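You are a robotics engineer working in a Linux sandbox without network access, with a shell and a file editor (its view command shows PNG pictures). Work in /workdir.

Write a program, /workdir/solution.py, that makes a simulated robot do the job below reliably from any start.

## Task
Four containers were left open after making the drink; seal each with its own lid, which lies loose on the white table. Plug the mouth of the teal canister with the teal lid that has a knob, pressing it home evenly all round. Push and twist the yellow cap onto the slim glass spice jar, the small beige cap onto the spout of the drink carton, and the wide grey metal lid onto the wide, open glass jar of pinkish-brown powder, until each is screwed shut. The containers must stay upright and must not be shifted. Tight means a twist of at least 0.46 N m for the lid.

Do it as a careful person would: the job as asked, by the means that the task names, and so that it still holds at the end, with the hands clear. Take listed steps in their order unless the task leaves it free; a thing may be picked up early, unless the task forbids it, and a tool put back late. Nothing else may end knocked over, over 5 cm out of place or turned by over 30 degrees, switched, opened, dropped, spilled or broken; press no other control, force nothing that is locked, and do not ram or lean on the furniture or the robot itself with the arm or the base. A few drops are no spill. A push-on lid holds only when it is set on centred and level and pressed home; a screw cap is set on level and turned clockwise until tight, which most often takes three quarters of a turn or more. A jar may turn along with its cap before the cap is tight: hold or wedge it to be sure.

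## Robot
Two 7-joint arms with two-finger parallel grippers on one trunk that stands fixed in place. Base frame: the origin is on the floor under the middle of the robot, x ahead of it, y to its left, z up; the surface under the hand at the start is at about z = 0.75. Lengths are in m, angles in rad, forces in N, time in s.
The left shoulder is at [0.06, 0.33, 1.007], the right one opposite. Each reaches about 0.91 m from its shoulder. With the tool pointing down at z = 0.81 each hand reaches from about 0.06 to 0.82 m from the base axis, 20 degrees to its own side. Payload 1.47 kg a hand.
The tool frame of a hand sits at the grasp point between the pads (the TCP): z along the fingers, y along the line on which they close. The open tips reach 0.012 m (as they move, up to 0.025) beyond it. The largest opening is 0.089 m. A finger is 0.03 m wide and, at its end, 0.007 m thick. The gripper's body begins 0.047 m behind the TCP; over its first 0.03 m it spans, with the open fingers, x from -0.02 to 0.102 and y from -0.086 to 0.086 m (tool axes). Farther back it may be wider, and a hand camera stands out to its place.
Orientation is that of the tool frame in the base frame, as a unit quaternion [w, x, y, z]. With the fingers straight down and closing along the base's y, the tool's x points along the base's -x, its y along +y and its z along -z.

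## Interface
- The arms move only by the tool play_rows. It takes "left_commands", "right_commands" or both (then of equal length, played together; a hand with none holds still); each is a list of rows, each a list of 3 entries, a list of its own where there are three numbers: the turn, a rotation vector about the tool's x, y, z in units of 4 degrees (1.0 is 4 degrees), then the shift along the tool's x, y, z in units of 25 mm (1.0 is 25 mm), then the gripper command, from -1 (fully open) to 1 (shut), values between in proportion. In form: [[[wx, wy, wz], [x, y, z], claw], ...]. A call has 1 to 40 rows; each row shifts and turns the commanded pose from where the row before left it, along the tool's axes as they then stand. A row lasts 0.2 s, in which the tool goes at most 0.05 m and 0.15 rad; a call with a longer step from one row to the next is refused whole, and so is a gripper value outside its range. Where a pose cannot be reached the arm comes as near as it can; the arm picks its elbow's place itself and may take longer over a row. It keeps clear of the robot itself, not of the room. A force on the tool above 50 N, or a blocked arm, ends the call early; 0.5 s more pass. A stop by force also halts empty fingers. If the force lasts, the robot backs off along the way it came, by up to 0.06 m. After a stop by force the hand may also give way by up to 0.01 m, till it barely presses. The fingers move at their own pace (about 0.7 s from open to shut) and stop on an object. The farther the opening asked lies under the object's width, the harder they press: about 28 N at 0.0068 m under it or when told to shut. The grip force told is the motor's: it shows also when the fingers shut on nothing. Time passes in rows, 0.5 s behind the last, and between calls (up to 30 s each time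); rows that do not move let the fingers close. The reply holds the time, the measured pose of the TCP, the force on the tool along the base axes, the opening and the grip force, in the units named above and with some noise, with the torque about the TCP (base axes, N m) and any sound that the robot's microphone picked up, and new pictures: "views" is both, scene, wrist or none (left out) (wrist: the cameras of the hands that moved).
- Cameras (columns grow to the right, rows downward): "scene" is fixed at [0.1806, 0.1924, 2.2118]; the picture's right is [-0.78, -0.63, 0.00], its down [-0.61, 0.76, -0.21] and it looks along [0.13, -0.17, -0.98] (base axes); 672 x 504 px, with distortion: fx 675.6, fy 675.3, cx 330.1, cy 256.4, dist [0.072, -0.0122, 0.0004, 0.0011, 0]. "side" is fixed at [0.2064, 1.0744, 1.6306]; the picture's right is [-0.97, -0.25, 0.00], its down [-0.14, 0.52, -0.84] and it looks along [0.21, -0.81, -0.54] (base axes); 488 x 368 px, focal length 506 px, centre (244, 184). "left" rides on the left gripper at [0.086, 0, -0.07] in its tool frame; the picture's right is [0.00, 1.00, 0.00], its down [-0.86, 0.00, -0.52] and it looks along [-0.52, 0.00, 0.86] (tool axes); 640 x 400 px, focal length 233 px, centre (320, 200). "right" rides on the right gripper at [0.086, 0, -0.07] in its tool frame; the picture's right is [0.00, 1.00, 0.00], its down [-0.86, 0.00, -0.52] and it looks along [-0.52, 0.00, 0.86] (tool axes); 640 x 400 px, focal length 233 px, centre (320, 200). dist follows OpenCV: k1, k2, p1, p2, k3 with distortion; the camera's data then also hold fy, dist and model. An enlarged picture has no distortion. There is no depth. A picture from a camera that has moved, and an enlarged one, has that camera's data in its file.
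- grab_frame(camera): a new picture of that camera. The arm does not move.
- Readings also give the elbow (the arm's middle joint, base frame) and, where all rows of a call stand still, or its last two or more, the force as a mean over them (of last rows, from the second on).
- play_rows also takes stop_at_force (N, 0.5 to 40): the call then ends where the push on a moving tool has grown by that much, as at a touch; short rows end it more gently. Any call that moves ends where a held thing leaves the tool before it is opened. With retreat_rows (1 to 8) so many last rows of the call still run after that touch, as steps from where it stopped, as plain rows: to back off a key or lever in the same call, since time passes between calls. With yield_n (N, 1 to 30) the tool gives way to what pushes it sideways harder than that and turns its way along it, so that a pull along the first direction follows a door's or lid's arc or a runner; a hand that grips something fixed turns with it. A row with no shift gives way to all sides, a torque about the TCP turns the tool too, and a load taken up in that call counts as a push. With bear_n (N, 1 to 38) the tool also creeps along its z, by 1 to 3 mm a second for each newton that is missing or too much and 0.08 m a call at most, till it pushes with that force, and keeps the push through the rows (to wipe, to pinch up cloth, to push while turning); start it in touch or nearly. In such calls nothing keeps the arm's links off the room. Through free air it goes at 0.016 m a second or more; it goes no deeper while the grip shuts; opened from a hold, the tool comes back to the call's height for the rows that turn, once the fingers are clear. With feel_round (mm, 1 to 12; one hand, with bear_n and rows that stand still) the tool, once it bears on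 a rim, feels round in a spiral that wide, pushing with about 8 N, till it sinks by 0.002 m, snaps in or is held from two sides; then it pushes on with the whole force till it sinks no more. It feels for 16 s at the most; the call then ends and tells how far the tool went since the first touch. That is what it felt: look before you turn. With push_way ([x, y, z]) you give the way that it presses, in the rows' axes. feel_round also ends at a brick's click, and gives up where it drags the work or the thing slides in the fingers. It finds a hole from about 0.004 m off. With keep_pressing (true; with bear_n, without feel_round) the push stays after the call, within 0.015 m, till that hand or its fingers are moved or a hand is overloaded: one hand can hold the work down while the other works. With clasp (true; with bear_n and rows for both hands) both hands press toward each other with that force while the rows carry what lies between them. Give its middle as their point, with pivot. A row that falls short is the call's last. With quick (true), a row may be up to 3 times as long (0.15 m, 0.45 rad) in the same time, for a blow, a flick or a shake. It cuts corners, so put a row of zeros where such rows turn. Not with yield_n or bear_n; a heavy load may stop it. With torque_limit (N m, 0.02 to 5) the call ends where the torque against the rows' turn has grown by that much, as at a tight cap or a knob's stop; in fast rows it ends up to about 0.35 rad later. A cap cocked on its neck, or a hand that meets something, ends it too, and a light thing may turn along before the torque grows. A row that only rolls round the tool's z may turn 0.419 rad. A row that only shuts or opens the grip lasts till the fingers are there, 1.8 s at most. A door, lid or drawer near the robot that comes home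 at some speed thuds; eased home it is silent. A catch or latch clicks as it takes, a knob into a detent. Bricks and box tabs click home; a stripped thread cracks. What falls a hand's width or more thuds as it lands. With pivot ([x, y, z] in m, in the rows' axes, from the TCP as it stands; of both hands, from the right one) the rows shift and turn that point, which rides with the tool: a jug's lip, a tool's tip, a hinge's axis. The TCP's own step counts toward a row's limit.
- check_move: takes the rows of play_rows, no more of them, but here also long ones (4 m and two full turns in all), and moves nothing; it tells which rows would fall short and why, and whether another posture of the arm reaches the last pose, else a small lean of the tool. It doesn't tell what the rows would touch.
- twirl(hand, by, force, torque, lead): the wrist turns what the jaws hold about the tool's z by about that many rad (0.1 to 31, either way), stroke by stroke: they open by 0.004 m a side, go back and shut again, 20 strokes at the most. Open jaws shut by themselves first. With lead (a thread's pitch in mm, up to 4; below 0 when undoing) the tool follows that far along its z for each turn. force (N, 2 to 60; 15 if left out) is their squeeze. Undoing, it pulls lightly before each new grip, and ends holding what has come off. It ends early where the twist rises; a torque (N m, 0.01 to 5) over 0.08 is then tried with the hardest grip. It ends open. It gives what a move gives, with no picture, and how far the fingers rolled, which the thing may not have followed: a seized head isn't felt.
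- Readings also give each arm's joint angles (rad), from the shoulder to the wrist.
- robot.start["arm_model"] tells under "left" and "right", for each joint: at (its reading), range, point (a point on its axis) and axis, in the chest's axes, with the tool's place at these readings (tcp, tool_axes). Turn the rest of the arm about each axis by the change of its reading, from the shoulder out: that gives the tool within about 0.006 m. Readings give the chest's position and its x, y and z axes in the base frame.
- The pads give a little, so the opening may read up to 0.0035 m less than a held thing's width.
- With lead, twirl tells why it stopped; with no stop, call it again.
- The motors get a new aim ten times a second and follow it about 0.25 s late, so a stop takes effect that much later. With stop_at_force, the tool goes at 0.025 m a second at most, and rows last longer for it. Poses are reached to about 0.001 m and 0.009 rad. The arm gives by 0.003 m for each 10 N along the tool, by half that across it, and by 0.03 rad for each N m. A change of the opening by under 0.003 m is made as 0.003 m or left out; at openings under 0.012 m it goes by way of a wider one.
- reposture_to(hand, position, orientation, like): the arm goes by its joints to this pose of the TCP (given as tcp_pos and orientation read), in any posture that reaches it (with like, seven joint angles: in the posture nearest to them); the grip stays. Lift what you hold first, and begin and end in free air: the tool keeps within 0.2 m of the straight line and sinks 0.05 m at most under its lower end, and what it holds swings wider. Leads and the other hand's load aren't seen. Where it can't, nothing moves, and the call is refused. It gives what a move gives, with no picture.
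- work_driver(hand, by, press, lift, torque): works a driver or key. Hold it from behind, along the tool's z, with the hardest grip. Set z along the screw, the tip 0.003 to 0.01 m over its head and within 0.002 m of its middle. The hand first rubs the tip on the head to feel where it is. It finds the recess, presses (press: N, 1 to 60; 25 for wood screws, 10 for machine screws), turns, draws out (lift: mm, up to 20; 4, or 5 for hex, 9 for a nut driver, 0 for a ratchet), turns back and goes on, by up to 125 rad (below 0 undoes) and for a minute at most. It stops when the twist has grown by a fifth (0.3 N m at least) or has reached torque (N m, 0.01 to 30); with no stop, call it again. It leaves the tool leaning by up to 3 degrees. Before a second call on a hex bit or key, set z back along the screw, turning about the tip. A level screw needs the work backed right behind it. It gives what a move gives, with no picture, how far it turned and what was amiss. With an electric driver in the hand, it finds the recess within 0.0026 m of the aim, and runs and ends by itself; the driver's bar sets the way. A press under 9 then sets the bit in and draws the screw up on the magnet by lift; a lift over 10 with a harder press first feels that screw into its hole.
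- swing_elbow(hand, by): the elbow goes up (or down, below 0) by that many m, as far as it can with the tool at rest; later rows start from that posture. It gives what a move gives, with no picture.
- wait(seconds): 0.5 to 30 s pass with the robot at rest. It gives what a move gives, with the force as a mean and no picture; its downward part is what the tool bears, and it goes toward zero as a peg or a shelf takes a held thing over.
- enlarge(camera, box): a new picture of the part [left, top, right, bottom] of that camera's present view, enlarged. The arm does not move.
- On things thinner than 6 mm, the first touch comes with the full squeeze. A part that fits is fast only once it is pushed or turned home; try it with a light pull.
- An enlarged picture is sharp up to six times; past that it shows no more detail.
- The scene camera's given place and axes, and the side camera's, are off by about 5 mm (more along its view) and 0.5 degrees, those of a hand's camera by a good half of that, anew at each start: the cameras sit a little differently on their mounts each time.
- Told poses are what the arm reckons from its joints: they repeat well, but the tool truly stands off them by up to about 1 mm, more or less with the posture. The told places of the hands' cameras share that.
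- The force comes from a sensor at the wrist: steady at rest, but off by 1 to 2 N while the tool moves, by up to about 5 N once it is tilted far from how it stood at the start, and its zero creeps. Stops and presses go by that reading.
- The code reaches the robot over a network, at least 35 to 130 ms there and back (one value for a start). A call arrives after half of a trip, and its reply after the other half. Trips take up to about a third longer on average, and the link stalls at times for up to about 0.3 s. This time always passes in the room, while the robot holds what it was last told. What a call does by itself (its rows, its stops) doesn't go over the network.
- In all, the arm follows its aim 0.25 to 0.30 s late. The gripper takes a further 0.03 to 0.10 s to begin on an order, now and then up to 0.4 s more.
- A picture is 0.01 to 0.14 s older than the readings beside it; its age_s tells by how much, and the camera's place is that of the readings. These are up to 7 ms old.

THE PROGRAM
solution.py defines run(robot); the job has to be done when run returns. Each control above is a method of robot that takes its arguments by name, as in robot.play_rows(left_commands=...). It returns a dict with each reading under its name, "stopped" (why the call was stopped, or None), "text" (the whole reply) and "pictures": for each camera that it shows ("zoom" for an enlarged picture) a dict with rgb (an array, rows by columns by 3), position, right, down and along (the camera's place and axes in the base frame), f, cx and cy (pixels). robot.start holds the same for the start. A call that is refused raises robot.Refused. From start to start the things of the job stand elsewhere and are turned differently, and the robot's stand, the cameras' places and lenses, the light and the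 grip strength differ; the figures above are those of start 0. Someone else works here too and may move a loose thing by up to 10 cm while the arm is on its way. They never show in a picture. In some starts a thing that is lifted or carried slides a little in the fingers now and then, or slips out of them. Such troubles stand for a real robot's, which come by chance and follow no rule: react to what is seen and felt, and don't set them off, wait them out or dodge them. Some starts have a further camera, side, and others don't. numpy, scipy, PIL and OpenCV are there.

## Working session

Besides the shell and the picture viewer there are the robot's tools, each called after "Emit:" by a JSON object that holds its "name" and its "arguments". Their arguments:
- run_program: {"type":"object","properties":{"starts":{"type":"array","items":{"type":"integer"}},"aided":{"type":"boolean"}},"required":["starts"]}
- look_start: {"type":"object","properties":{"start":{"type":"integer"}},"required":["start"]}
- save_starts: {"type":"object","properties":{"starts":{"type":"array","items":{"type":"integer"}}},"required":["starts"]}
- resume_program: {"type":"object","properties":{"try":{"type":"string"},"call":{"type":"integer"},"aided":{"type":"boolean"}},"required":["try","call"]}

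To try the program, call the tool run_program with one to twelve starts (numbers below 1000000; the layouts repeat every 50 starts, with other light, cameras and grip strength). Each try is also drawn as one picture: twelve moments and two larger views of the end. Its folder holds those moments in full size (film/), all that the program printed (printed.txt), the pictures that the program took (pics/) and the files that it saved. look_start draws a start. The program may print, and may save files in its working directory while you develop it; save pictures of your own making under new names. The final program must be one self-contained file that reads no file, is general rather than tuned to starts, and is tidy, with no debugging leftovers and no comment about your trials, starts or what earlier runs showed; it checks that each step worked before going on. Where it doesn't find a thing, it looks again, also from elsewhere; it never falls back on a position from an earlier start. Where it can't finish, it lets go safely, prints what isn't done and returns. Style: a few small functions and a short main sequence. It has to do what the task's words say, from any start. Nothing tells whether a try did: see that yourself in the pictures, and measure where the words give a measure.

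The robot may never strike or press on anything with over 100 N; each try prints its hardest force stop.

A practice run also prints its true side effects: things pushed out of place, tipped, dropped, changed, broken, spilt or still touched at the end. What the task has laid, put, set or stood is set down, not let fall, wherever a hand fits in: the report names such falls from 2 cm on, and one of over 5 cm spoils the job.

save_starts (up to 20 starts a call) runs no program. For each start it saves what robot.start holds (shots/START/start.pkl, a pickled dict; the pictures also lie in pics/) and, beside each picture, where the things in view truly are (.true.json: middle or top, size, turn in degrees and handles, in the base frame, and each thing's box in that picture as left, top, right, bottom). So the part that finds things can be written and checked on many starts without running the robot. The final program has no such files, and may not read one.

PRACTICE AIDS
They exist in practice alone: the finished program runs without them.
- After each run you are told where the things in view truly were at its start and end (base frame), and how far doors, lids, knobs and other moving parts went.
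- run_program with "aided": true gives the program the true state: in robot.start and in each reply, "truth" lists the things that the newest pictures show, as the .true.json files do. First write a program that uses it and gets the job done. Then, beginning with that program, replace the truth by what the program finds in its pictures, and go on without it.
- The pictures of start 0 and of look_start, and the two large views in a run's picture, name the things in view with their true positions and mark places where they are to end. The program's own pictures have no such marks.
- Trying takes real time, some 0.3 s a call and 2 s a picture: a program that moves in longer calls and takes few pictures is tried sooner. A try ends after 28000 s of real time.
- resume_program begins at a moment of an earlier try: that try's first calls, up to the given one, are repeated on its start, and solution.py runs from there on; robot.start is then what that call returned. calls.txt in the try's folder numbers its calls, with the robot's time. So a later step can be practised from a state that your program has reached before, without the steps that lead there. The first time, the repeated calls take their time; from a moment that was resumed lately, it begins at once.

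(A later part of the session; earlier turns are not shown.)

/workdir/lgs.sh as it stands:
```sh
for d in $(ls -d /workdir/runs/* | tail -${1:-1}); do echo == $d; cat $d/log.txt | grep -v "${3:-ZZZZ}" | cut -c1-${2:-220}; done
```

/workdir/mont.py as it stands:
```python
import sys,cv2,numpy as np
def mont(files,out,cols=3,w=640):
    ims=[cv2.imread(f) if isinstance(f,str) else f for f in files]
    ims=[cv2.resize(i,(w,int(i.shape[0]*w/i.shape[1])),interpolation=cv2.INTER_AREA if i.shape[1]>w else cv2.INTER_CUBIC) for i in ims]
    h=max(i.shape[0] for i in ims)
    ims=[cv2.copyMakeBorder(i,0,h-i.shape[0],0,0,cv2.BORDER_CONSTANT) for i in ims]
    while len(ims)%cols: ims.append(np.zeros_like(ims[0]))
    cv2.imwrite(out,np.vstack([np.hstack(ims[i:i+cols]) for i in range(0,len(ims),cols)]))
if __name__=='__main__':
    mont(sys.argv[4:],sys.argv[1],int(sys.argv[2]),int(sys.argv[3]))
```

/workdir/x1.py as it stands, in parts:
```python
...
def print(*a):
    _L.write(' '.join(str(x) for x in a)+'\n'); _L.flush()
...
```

```bash
cd /workdir && sh lgs.sh 2 260
```

```text
== /workdir/runs/033_start7
[0 0s] [ 0.175  0.682  0.014  0.972 -0.009  1.485  0.016] [0.6988 0.2123 1.0034] [ 0.002  -0.0002 -1.    ]
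[1 0s] [-0.0008  0.0004  0.0229]
[7 41s] (0, 0) [ 0.3531 -0.5925  3.3016] [ 0.6  -0.5   0.4   0.05  0.03  0.01] stopped in row 10 (left hand): the force wide jar [0.73, 0.206, 0.802] y45.0 t0 grey lid [0.73, 0.206, 0.852] y-100.0 t0 rel 215.0
[13 46s] (0.001, 0) [ 0.1531  0.4075 12.2016] [ 0.2    -0.0998  0.2002  0.02    0.02   -0.01  ] stopped in row 4 (left hand): the force  wide jar [0.729, 0.206, 0.801] y46.0 t0 grey lid [0.731, 0.207, 0.861] y-100.0 t1 rel 214.0
[20 52s] (0.002, 0) [ 0.1531  0.0075 12.2016] [ 0.    0.1   0.2  -0.01 -0.01 -0.  ] stopped in row 6 (left hand): the force  wide jar [0.729, 0.206, 0.801] y46.0 t0 grey lid [0.732, 0.206, 0.861] y-100.0 t1 rel 214.0
[27 58s] (0.003, 0) [ 0.6531  0.5075 12.1016] [-0.0994  0.2006  0.0007 -0.0401 -0.0299  0.0101] stopped in row 6 (left hand): the force  wide jar [0.729, 0.206, 0.801] y46.0 t0 grey lid [0.733, 0.207, 0.861] y-100.0 t1 rel 214.0
[32 63s] (-0.001, 0) [-0.4469  0.1075  3.3016] [-0.7   0.5   0.4  -0.01 -0.04  0.  ] stopped in row 9 (left hand): the force  wide jar [0.728, 0.207, 0.802] y46.0 t0 grey lid [0.728, 0.206, 0.852] y-100.0 t0 rel 214.0
[38 68s] (-0.002, 0) [0.1531 0.2075 3.2016] [-0.8   0.    0.3   0.01 -0.04 -0.01] stopped in row 8 (left hand): the force  wide jar [0.727, 0.207, 0.802] y46.0 t0 grey lid [0.728, 0.207, 0.852] y-100.0 t0 rel 214.0
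[43 74s] (-0.003, 0) [ 0.2531 -0.1925  3.3016] [-0.5989  0.0001  0.1986 -0.0101 -0.0099  0.    ] stopped in row 9 (left hand): the force  wide jar [0.727, 0.206, 0.802] y46.0 t0 grey lid [0.727, 0.206, 0.852] y-100.0 t0 rel 214.0
[50 80s] (0, 0.001) [-0.0469 -0.3925 12.1016] [-0.   -0.2  -0.    0.03  0.01  0.  ] stopped in row 6 (left hand): the force  wide jar [0.727, 0.208, 0.801] y46.0 t0 grey lid [0.73, 0.207, 0.861] y-100.0 t1 rel 214.0
[55 84s] (0, 0.002) [ 0.1531 -0.0925 12.1016] [ 0.4  -0.2  -0.1   0.03  0.04 -0.  ] stopped in row 6 (left hand): the force  wide jar [0.727, 0.208, 0.801] y46.0 t0 grey lid [0.73, 0.208, 0.861] y-100.0 t0 rel 214.0
[62 90s] (0, 0.003) [-0.2469  0.3075 12.5016] [ 0.1002 -0.198   0.1017  0.01    0.0199  0.0094] stopped in row 5 (left hand): the force  wide jar [0.727, 0.208, 0.801] y46.0 t0 grey lid [0.729, 0.21, 0.861] y-100.0 t0 rel 214.0
[67 94s] (0, -0.001) [ 0.5531  0.2075 11.5016] [-0.2  -0.1   0.5   0.02 -0.01  0.01] stopped in row 5 (left hand): the force  wide jar [0.727, 0.208, 0.801] y46.0 t0 grey lid [0.73, 0.205, 0.86] y-100.0 t0 rel 214.0
[74 100s] (0, -0.002) [-0.1469  0.2075 11.6016] [0.3  0.1  0.4  0.   0.02 0.  ] stopped in row 5 (left hand): the force  wide jar [0.727, 0.208, 0.801] y46.0 t0 grey lid [0.729, 0.204, 0.861] y-100.0 t0 rel 214.0
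[80 105s] (0, -0.003) [ 0.4531  0.3075 11.5016] [-0.1   0.3   0.1  -0.03 -0.04  0.  ] stopped in row 5 (left hand): the force  wide jar [0.727, 0.208, 0.801] y46.0 t0 grey lid [0.73, 0.204, 0.86] y-100.0 t0 rel 214.0
== /workdir/runs/034_start9
[0 0s] [ 2.525  0.529 -2.372  2.199  0.101  0.803  0.482] [0.5318 0.2401 1.1094] [ 0.5275  0.1907 -0.8279]
[1 0s] REFUSED reposture_to it found no way there; nothing moved
[1 0s] park no [-0.5335 -0.5961  0.003   1.9861  0.0016  1.7516 -0.1309]
[2 36s] park nolike ok [-0.5335 -0.5961  0.003   1.9861  0.0016  1.7516 -0.1309] [ 2.361  0.607 -2.995  1.988  0.087  1.754 -0.246]
```

```bash
cd /workdir
cat > lk.py <<'EOF'
import pickle,cv2,numpy as np,sys,glob
def load(f):
    d=pickle.load(open(f,'rb'))
    for k in ('pic','zoom'):
        if k in d: d[k]['rgb']=cv2.imdecode(d[k]['rgb'],1)
    return d
if __name__=='__main__':
    ims=[]
    for f in sys.argv[3:]:
        d=load(f); z=d['zoom']['rgb']; print(f[-11:],d['what'],d['name'],z.shape,round(d['zoom']['f']),end=' | ')
        h,w=z.shape[:2]; s=min(h,w); z=z[(h-s)//2:(h+s)//2,(w-s)//2:(w+s)//2]
        ims.append(cv2.resize(z[...,::-1],(300,300),interpolation=cv2.INTER_AREA))
    c=int(sys.argv[2]); ims+=[ims[0]*0]*(-len(ims)%c)
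    cv2.imwrite(sys.argv[1],np.vstack([np.hstack(ims[i:i+c]) for i in range(0,len(ims),c)]))
EOF
python lk.py v/lk26.png 6 runs/026_start32/look_{01,02,03,04,05,06,07,08,09,10,11,12,13,14,15,16,17,18,19,20,21,22,23,24}.pkl
```

```text
look_01.pkl loc teal lid (400, 640, 3) 541 | look_02.pkl loc teal lid (400, 640, 3) 386 | look_03.pkl loc canister (400, 640, 3) 620 | look_04.pkl held teal lid (400, 640, 3) 303 | look_05.pkl loc teal lid (400, 640, 3) 410 | look_06.pkl loc yellow cap (400, 640, 3) 970 | look_07.pkl loc yellow cap (400, 640, 3) 695 | look_08.pkl loc spice jar (400, 640, 3) 940 | look_09.pkl held yellow cap (400, 640, 3) 551 | look_10.pkl loc yellow cap (400, 640, 3) 690 | look_11.pkl loc spice jar (400, 640, 3) 674 | look_12.pkl loc yellow cap (400, 640, 3) 695 | look_13.pkl loc beige cap (400, 640, 3) 1149 | look_14.pkl loc beige cap (400, 640, 3) 831 | look_15.pkl loc carton (400, 640, 3) 568 | look_16.pkl held beige cap (400, 640, 3) 625 | look_17.pkl loc beige cap (400, 640, 3) 831 | look_18.pkl loc carton (400, 640, 3) 414 | look_19.pkl loc beige cap (400, 640, 3) 886 | look_20.pkl loc grey lid (400, 640, 3) 796 | look_21.pkl loc grey lid (400, 640, 3) 600 | look_22.pkl loc wide jar (400, 640, 3) 739 | look_23.pkl held grey lid (400, 640, 3) 441 | look_24.pkl loc grey lid (400, 640, 3) 620 | 
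```

View /workdir/v/lk26.png

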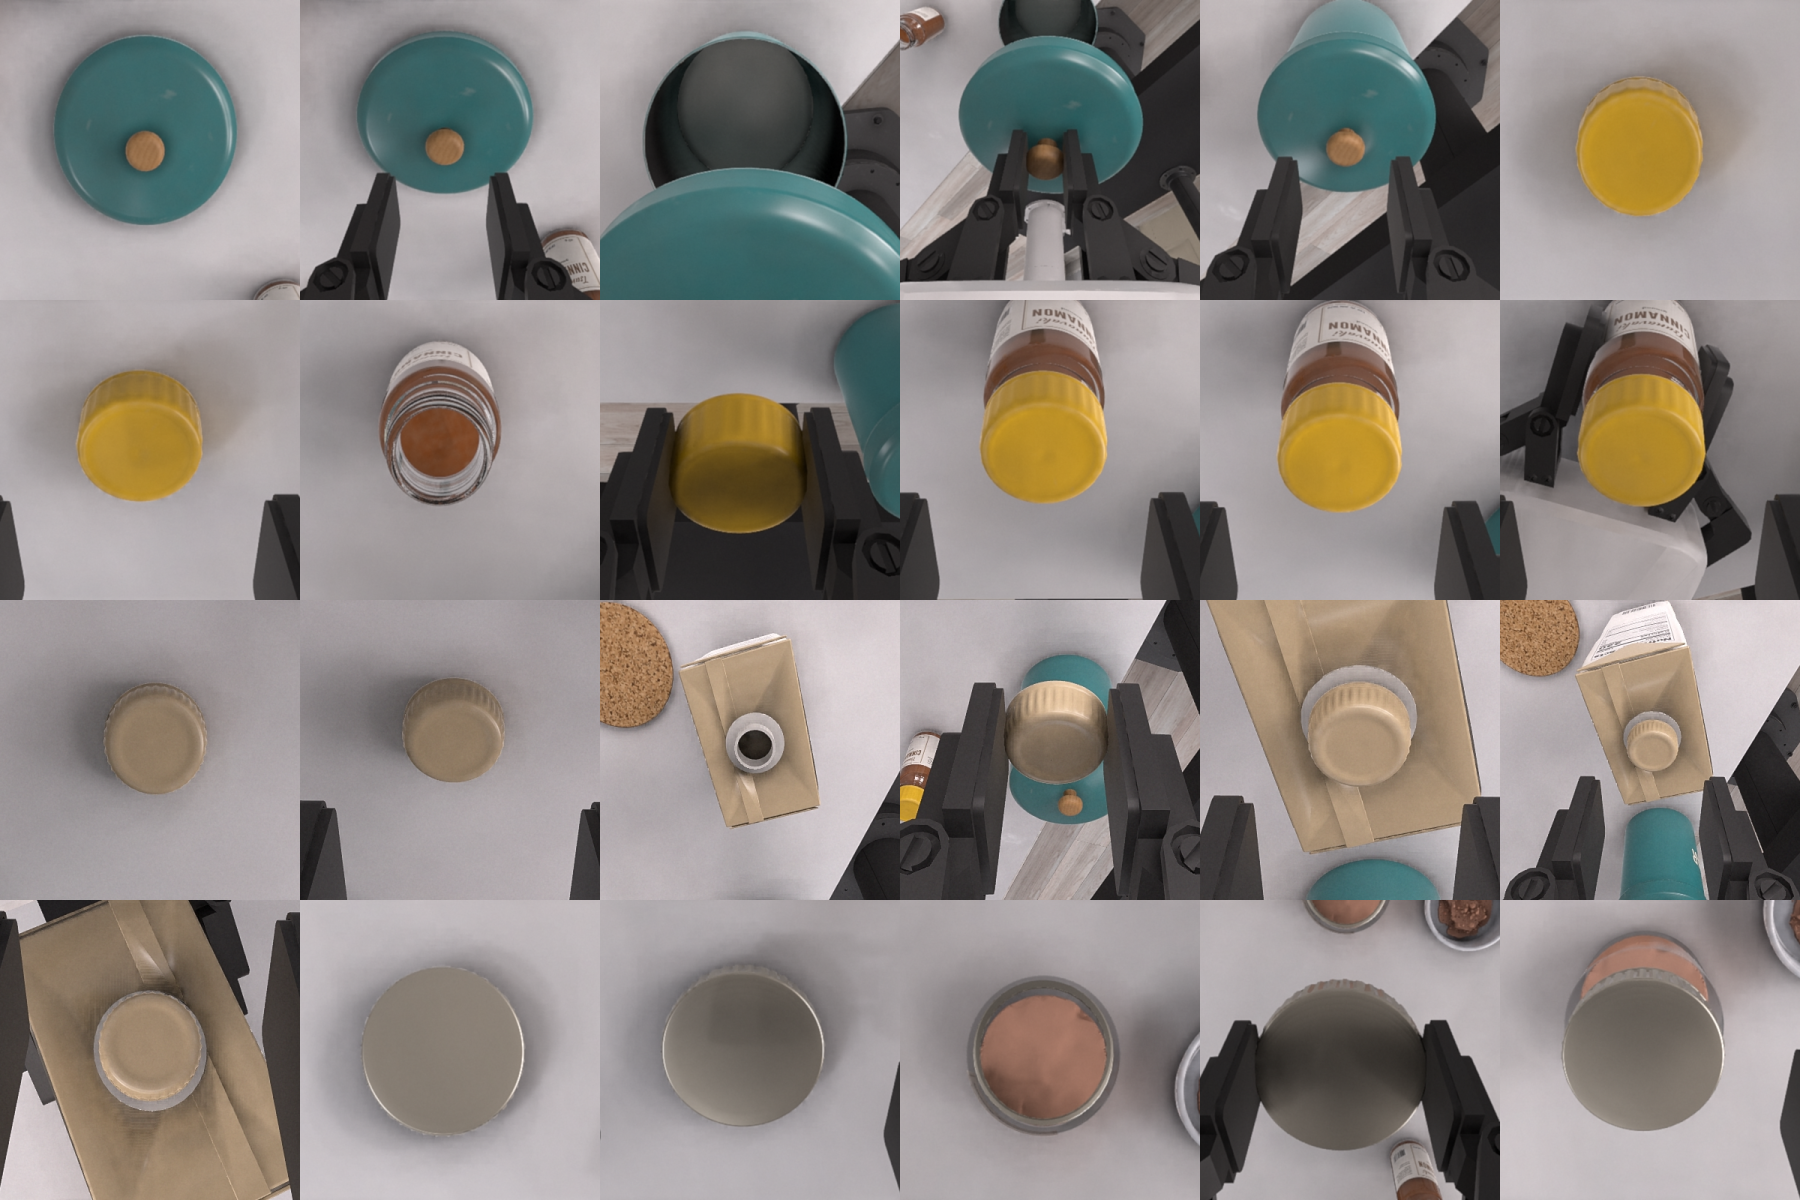

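```bash
cd /workdir && python - <<'EOF'
from lk import *
d=load('runs/026_start32/look_08.pkl')
for k in('pic','zoom'): print({a:(np.round(b,3) if a!='rgb' else b.shape) for a,b in d[k].items()})
EOF
python mont.py v/sv.png 2 640 $(for s in 29 9 17; do ls runs/032_start$s/pics/*_left.png | head -1;  ls runs/032_start$s/pics/*_right.png | head -1; done)
```

```text
{'position': array([0.593, 0.037, 1.072]), 'right': array([ 0.004, -1.   , -0.   ]), 'down': array([-0.858, -0.003,  0.515]), 'along': array([-0.515, -0.001, -0.858]), 'f': np.float64(232.7), 'cx': np.float64(320.0), 'cy': np.float64(200.0), 'age_s': np.float64(0.048), 'rgb': (400, 640, 3)}
{'position': array([0.593, 0.037, 1.072]), 'right': array([ 0.004, -1.   , -0.   ]), 'down': array([-0.858, -0.003,  0.514]), 'along': array([-0.514, -0.002, -0.858]), 'f': np.float64(940.2), 'cx': np.float64(311.9), 'cy': np.float64(484.8), 'age_s': np.float64(0.052), 'rgb': (400, 640, 3)}
```

View /workdir/v/sv.png

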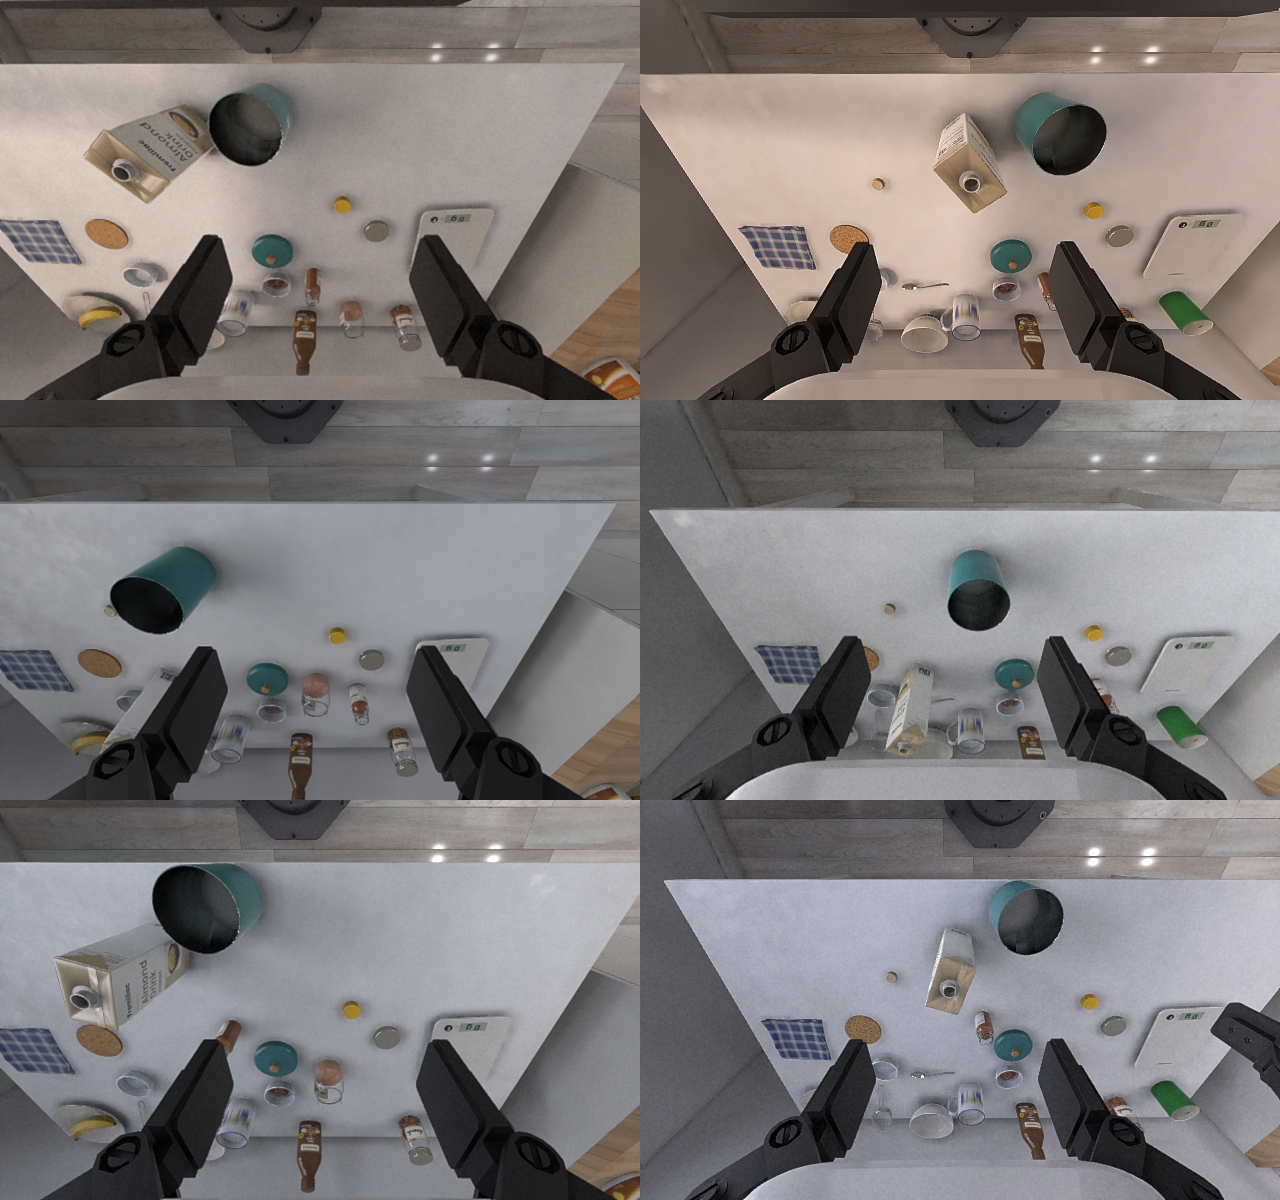

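```bash
cd /workdir; cat > /tmp/f.py <<'EOF'
import pickle,cv2,numpy as np
from scipy.spatial.transform import Rotation
ims=[]
for s,h in ((3,'left'),(3,'right'),(11,'left'),(20,'right')):
    st=pickle.load(open(f'/workdir/shots/{s}/start.pkl','rb')); p=st['pictures'][h]
    w,x,y,z=st[h+'_orientation']; R=Rotation.from_quat([x,y,z,w]).as_matrix(); t=np.array(st[h+'_tcp_pos'])
    print(st[h+'_gripper_width'],p['f'],np.round((p['position']-t)@R,4),np.round(p['along']@R,4))
    K=5; im=cv2.resize(p['rgb'][200:400,90:270,::-1],None,fx=K,fy=K,interpolation=cv2.INTER_CUBIC); im=(255*(im/255)**.6).astype(np.uint8)
    def pr(q):
        d=t+R@q-p['position']; return int((p['cx']+p['f']*(d@p['right'])/(d@p['along'])-90)*K),int((p['cy']+p['f']*(d@p['down'])/(d@p['along'])-200)*K)
    for yy in (-.0444,-.0514):
        P=[pr(np.array(q)) for q in ([.015,yy,-.025],[.015,yy,.012],[-.015,yy,.012],[-.015,yy,-.025])]
        cv2.polylines(im,[np.array(P)],True,(0,0,255),1)
    ims.append(im)
cv2.imwrite('/workdir/v/fing.png',cv2.resize(np.hstack(ims),None,fx=.5,fy=.5,interpolation=cv2.INTER_AREA))
EOF
python /tmp/f.py
```

```text
0.0889 232.7 [ 0.0861  0.0006 -0.0702] [-5.17e-01 -4.00e-04  8.56e-01]
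0.0889 232.7 [ 0.0872  0.0001 -0.0693] [-0.5171 -0.001   0.8559]
0.0889 232.7 [ 0.0857 -0.0006 -0.0701] [-0.5162 -0.0018  0.8565]
0.0888 232.7 [ 0.0864  0.0016 -0.0691] [-0.5162  0.0013  0.8565]
```

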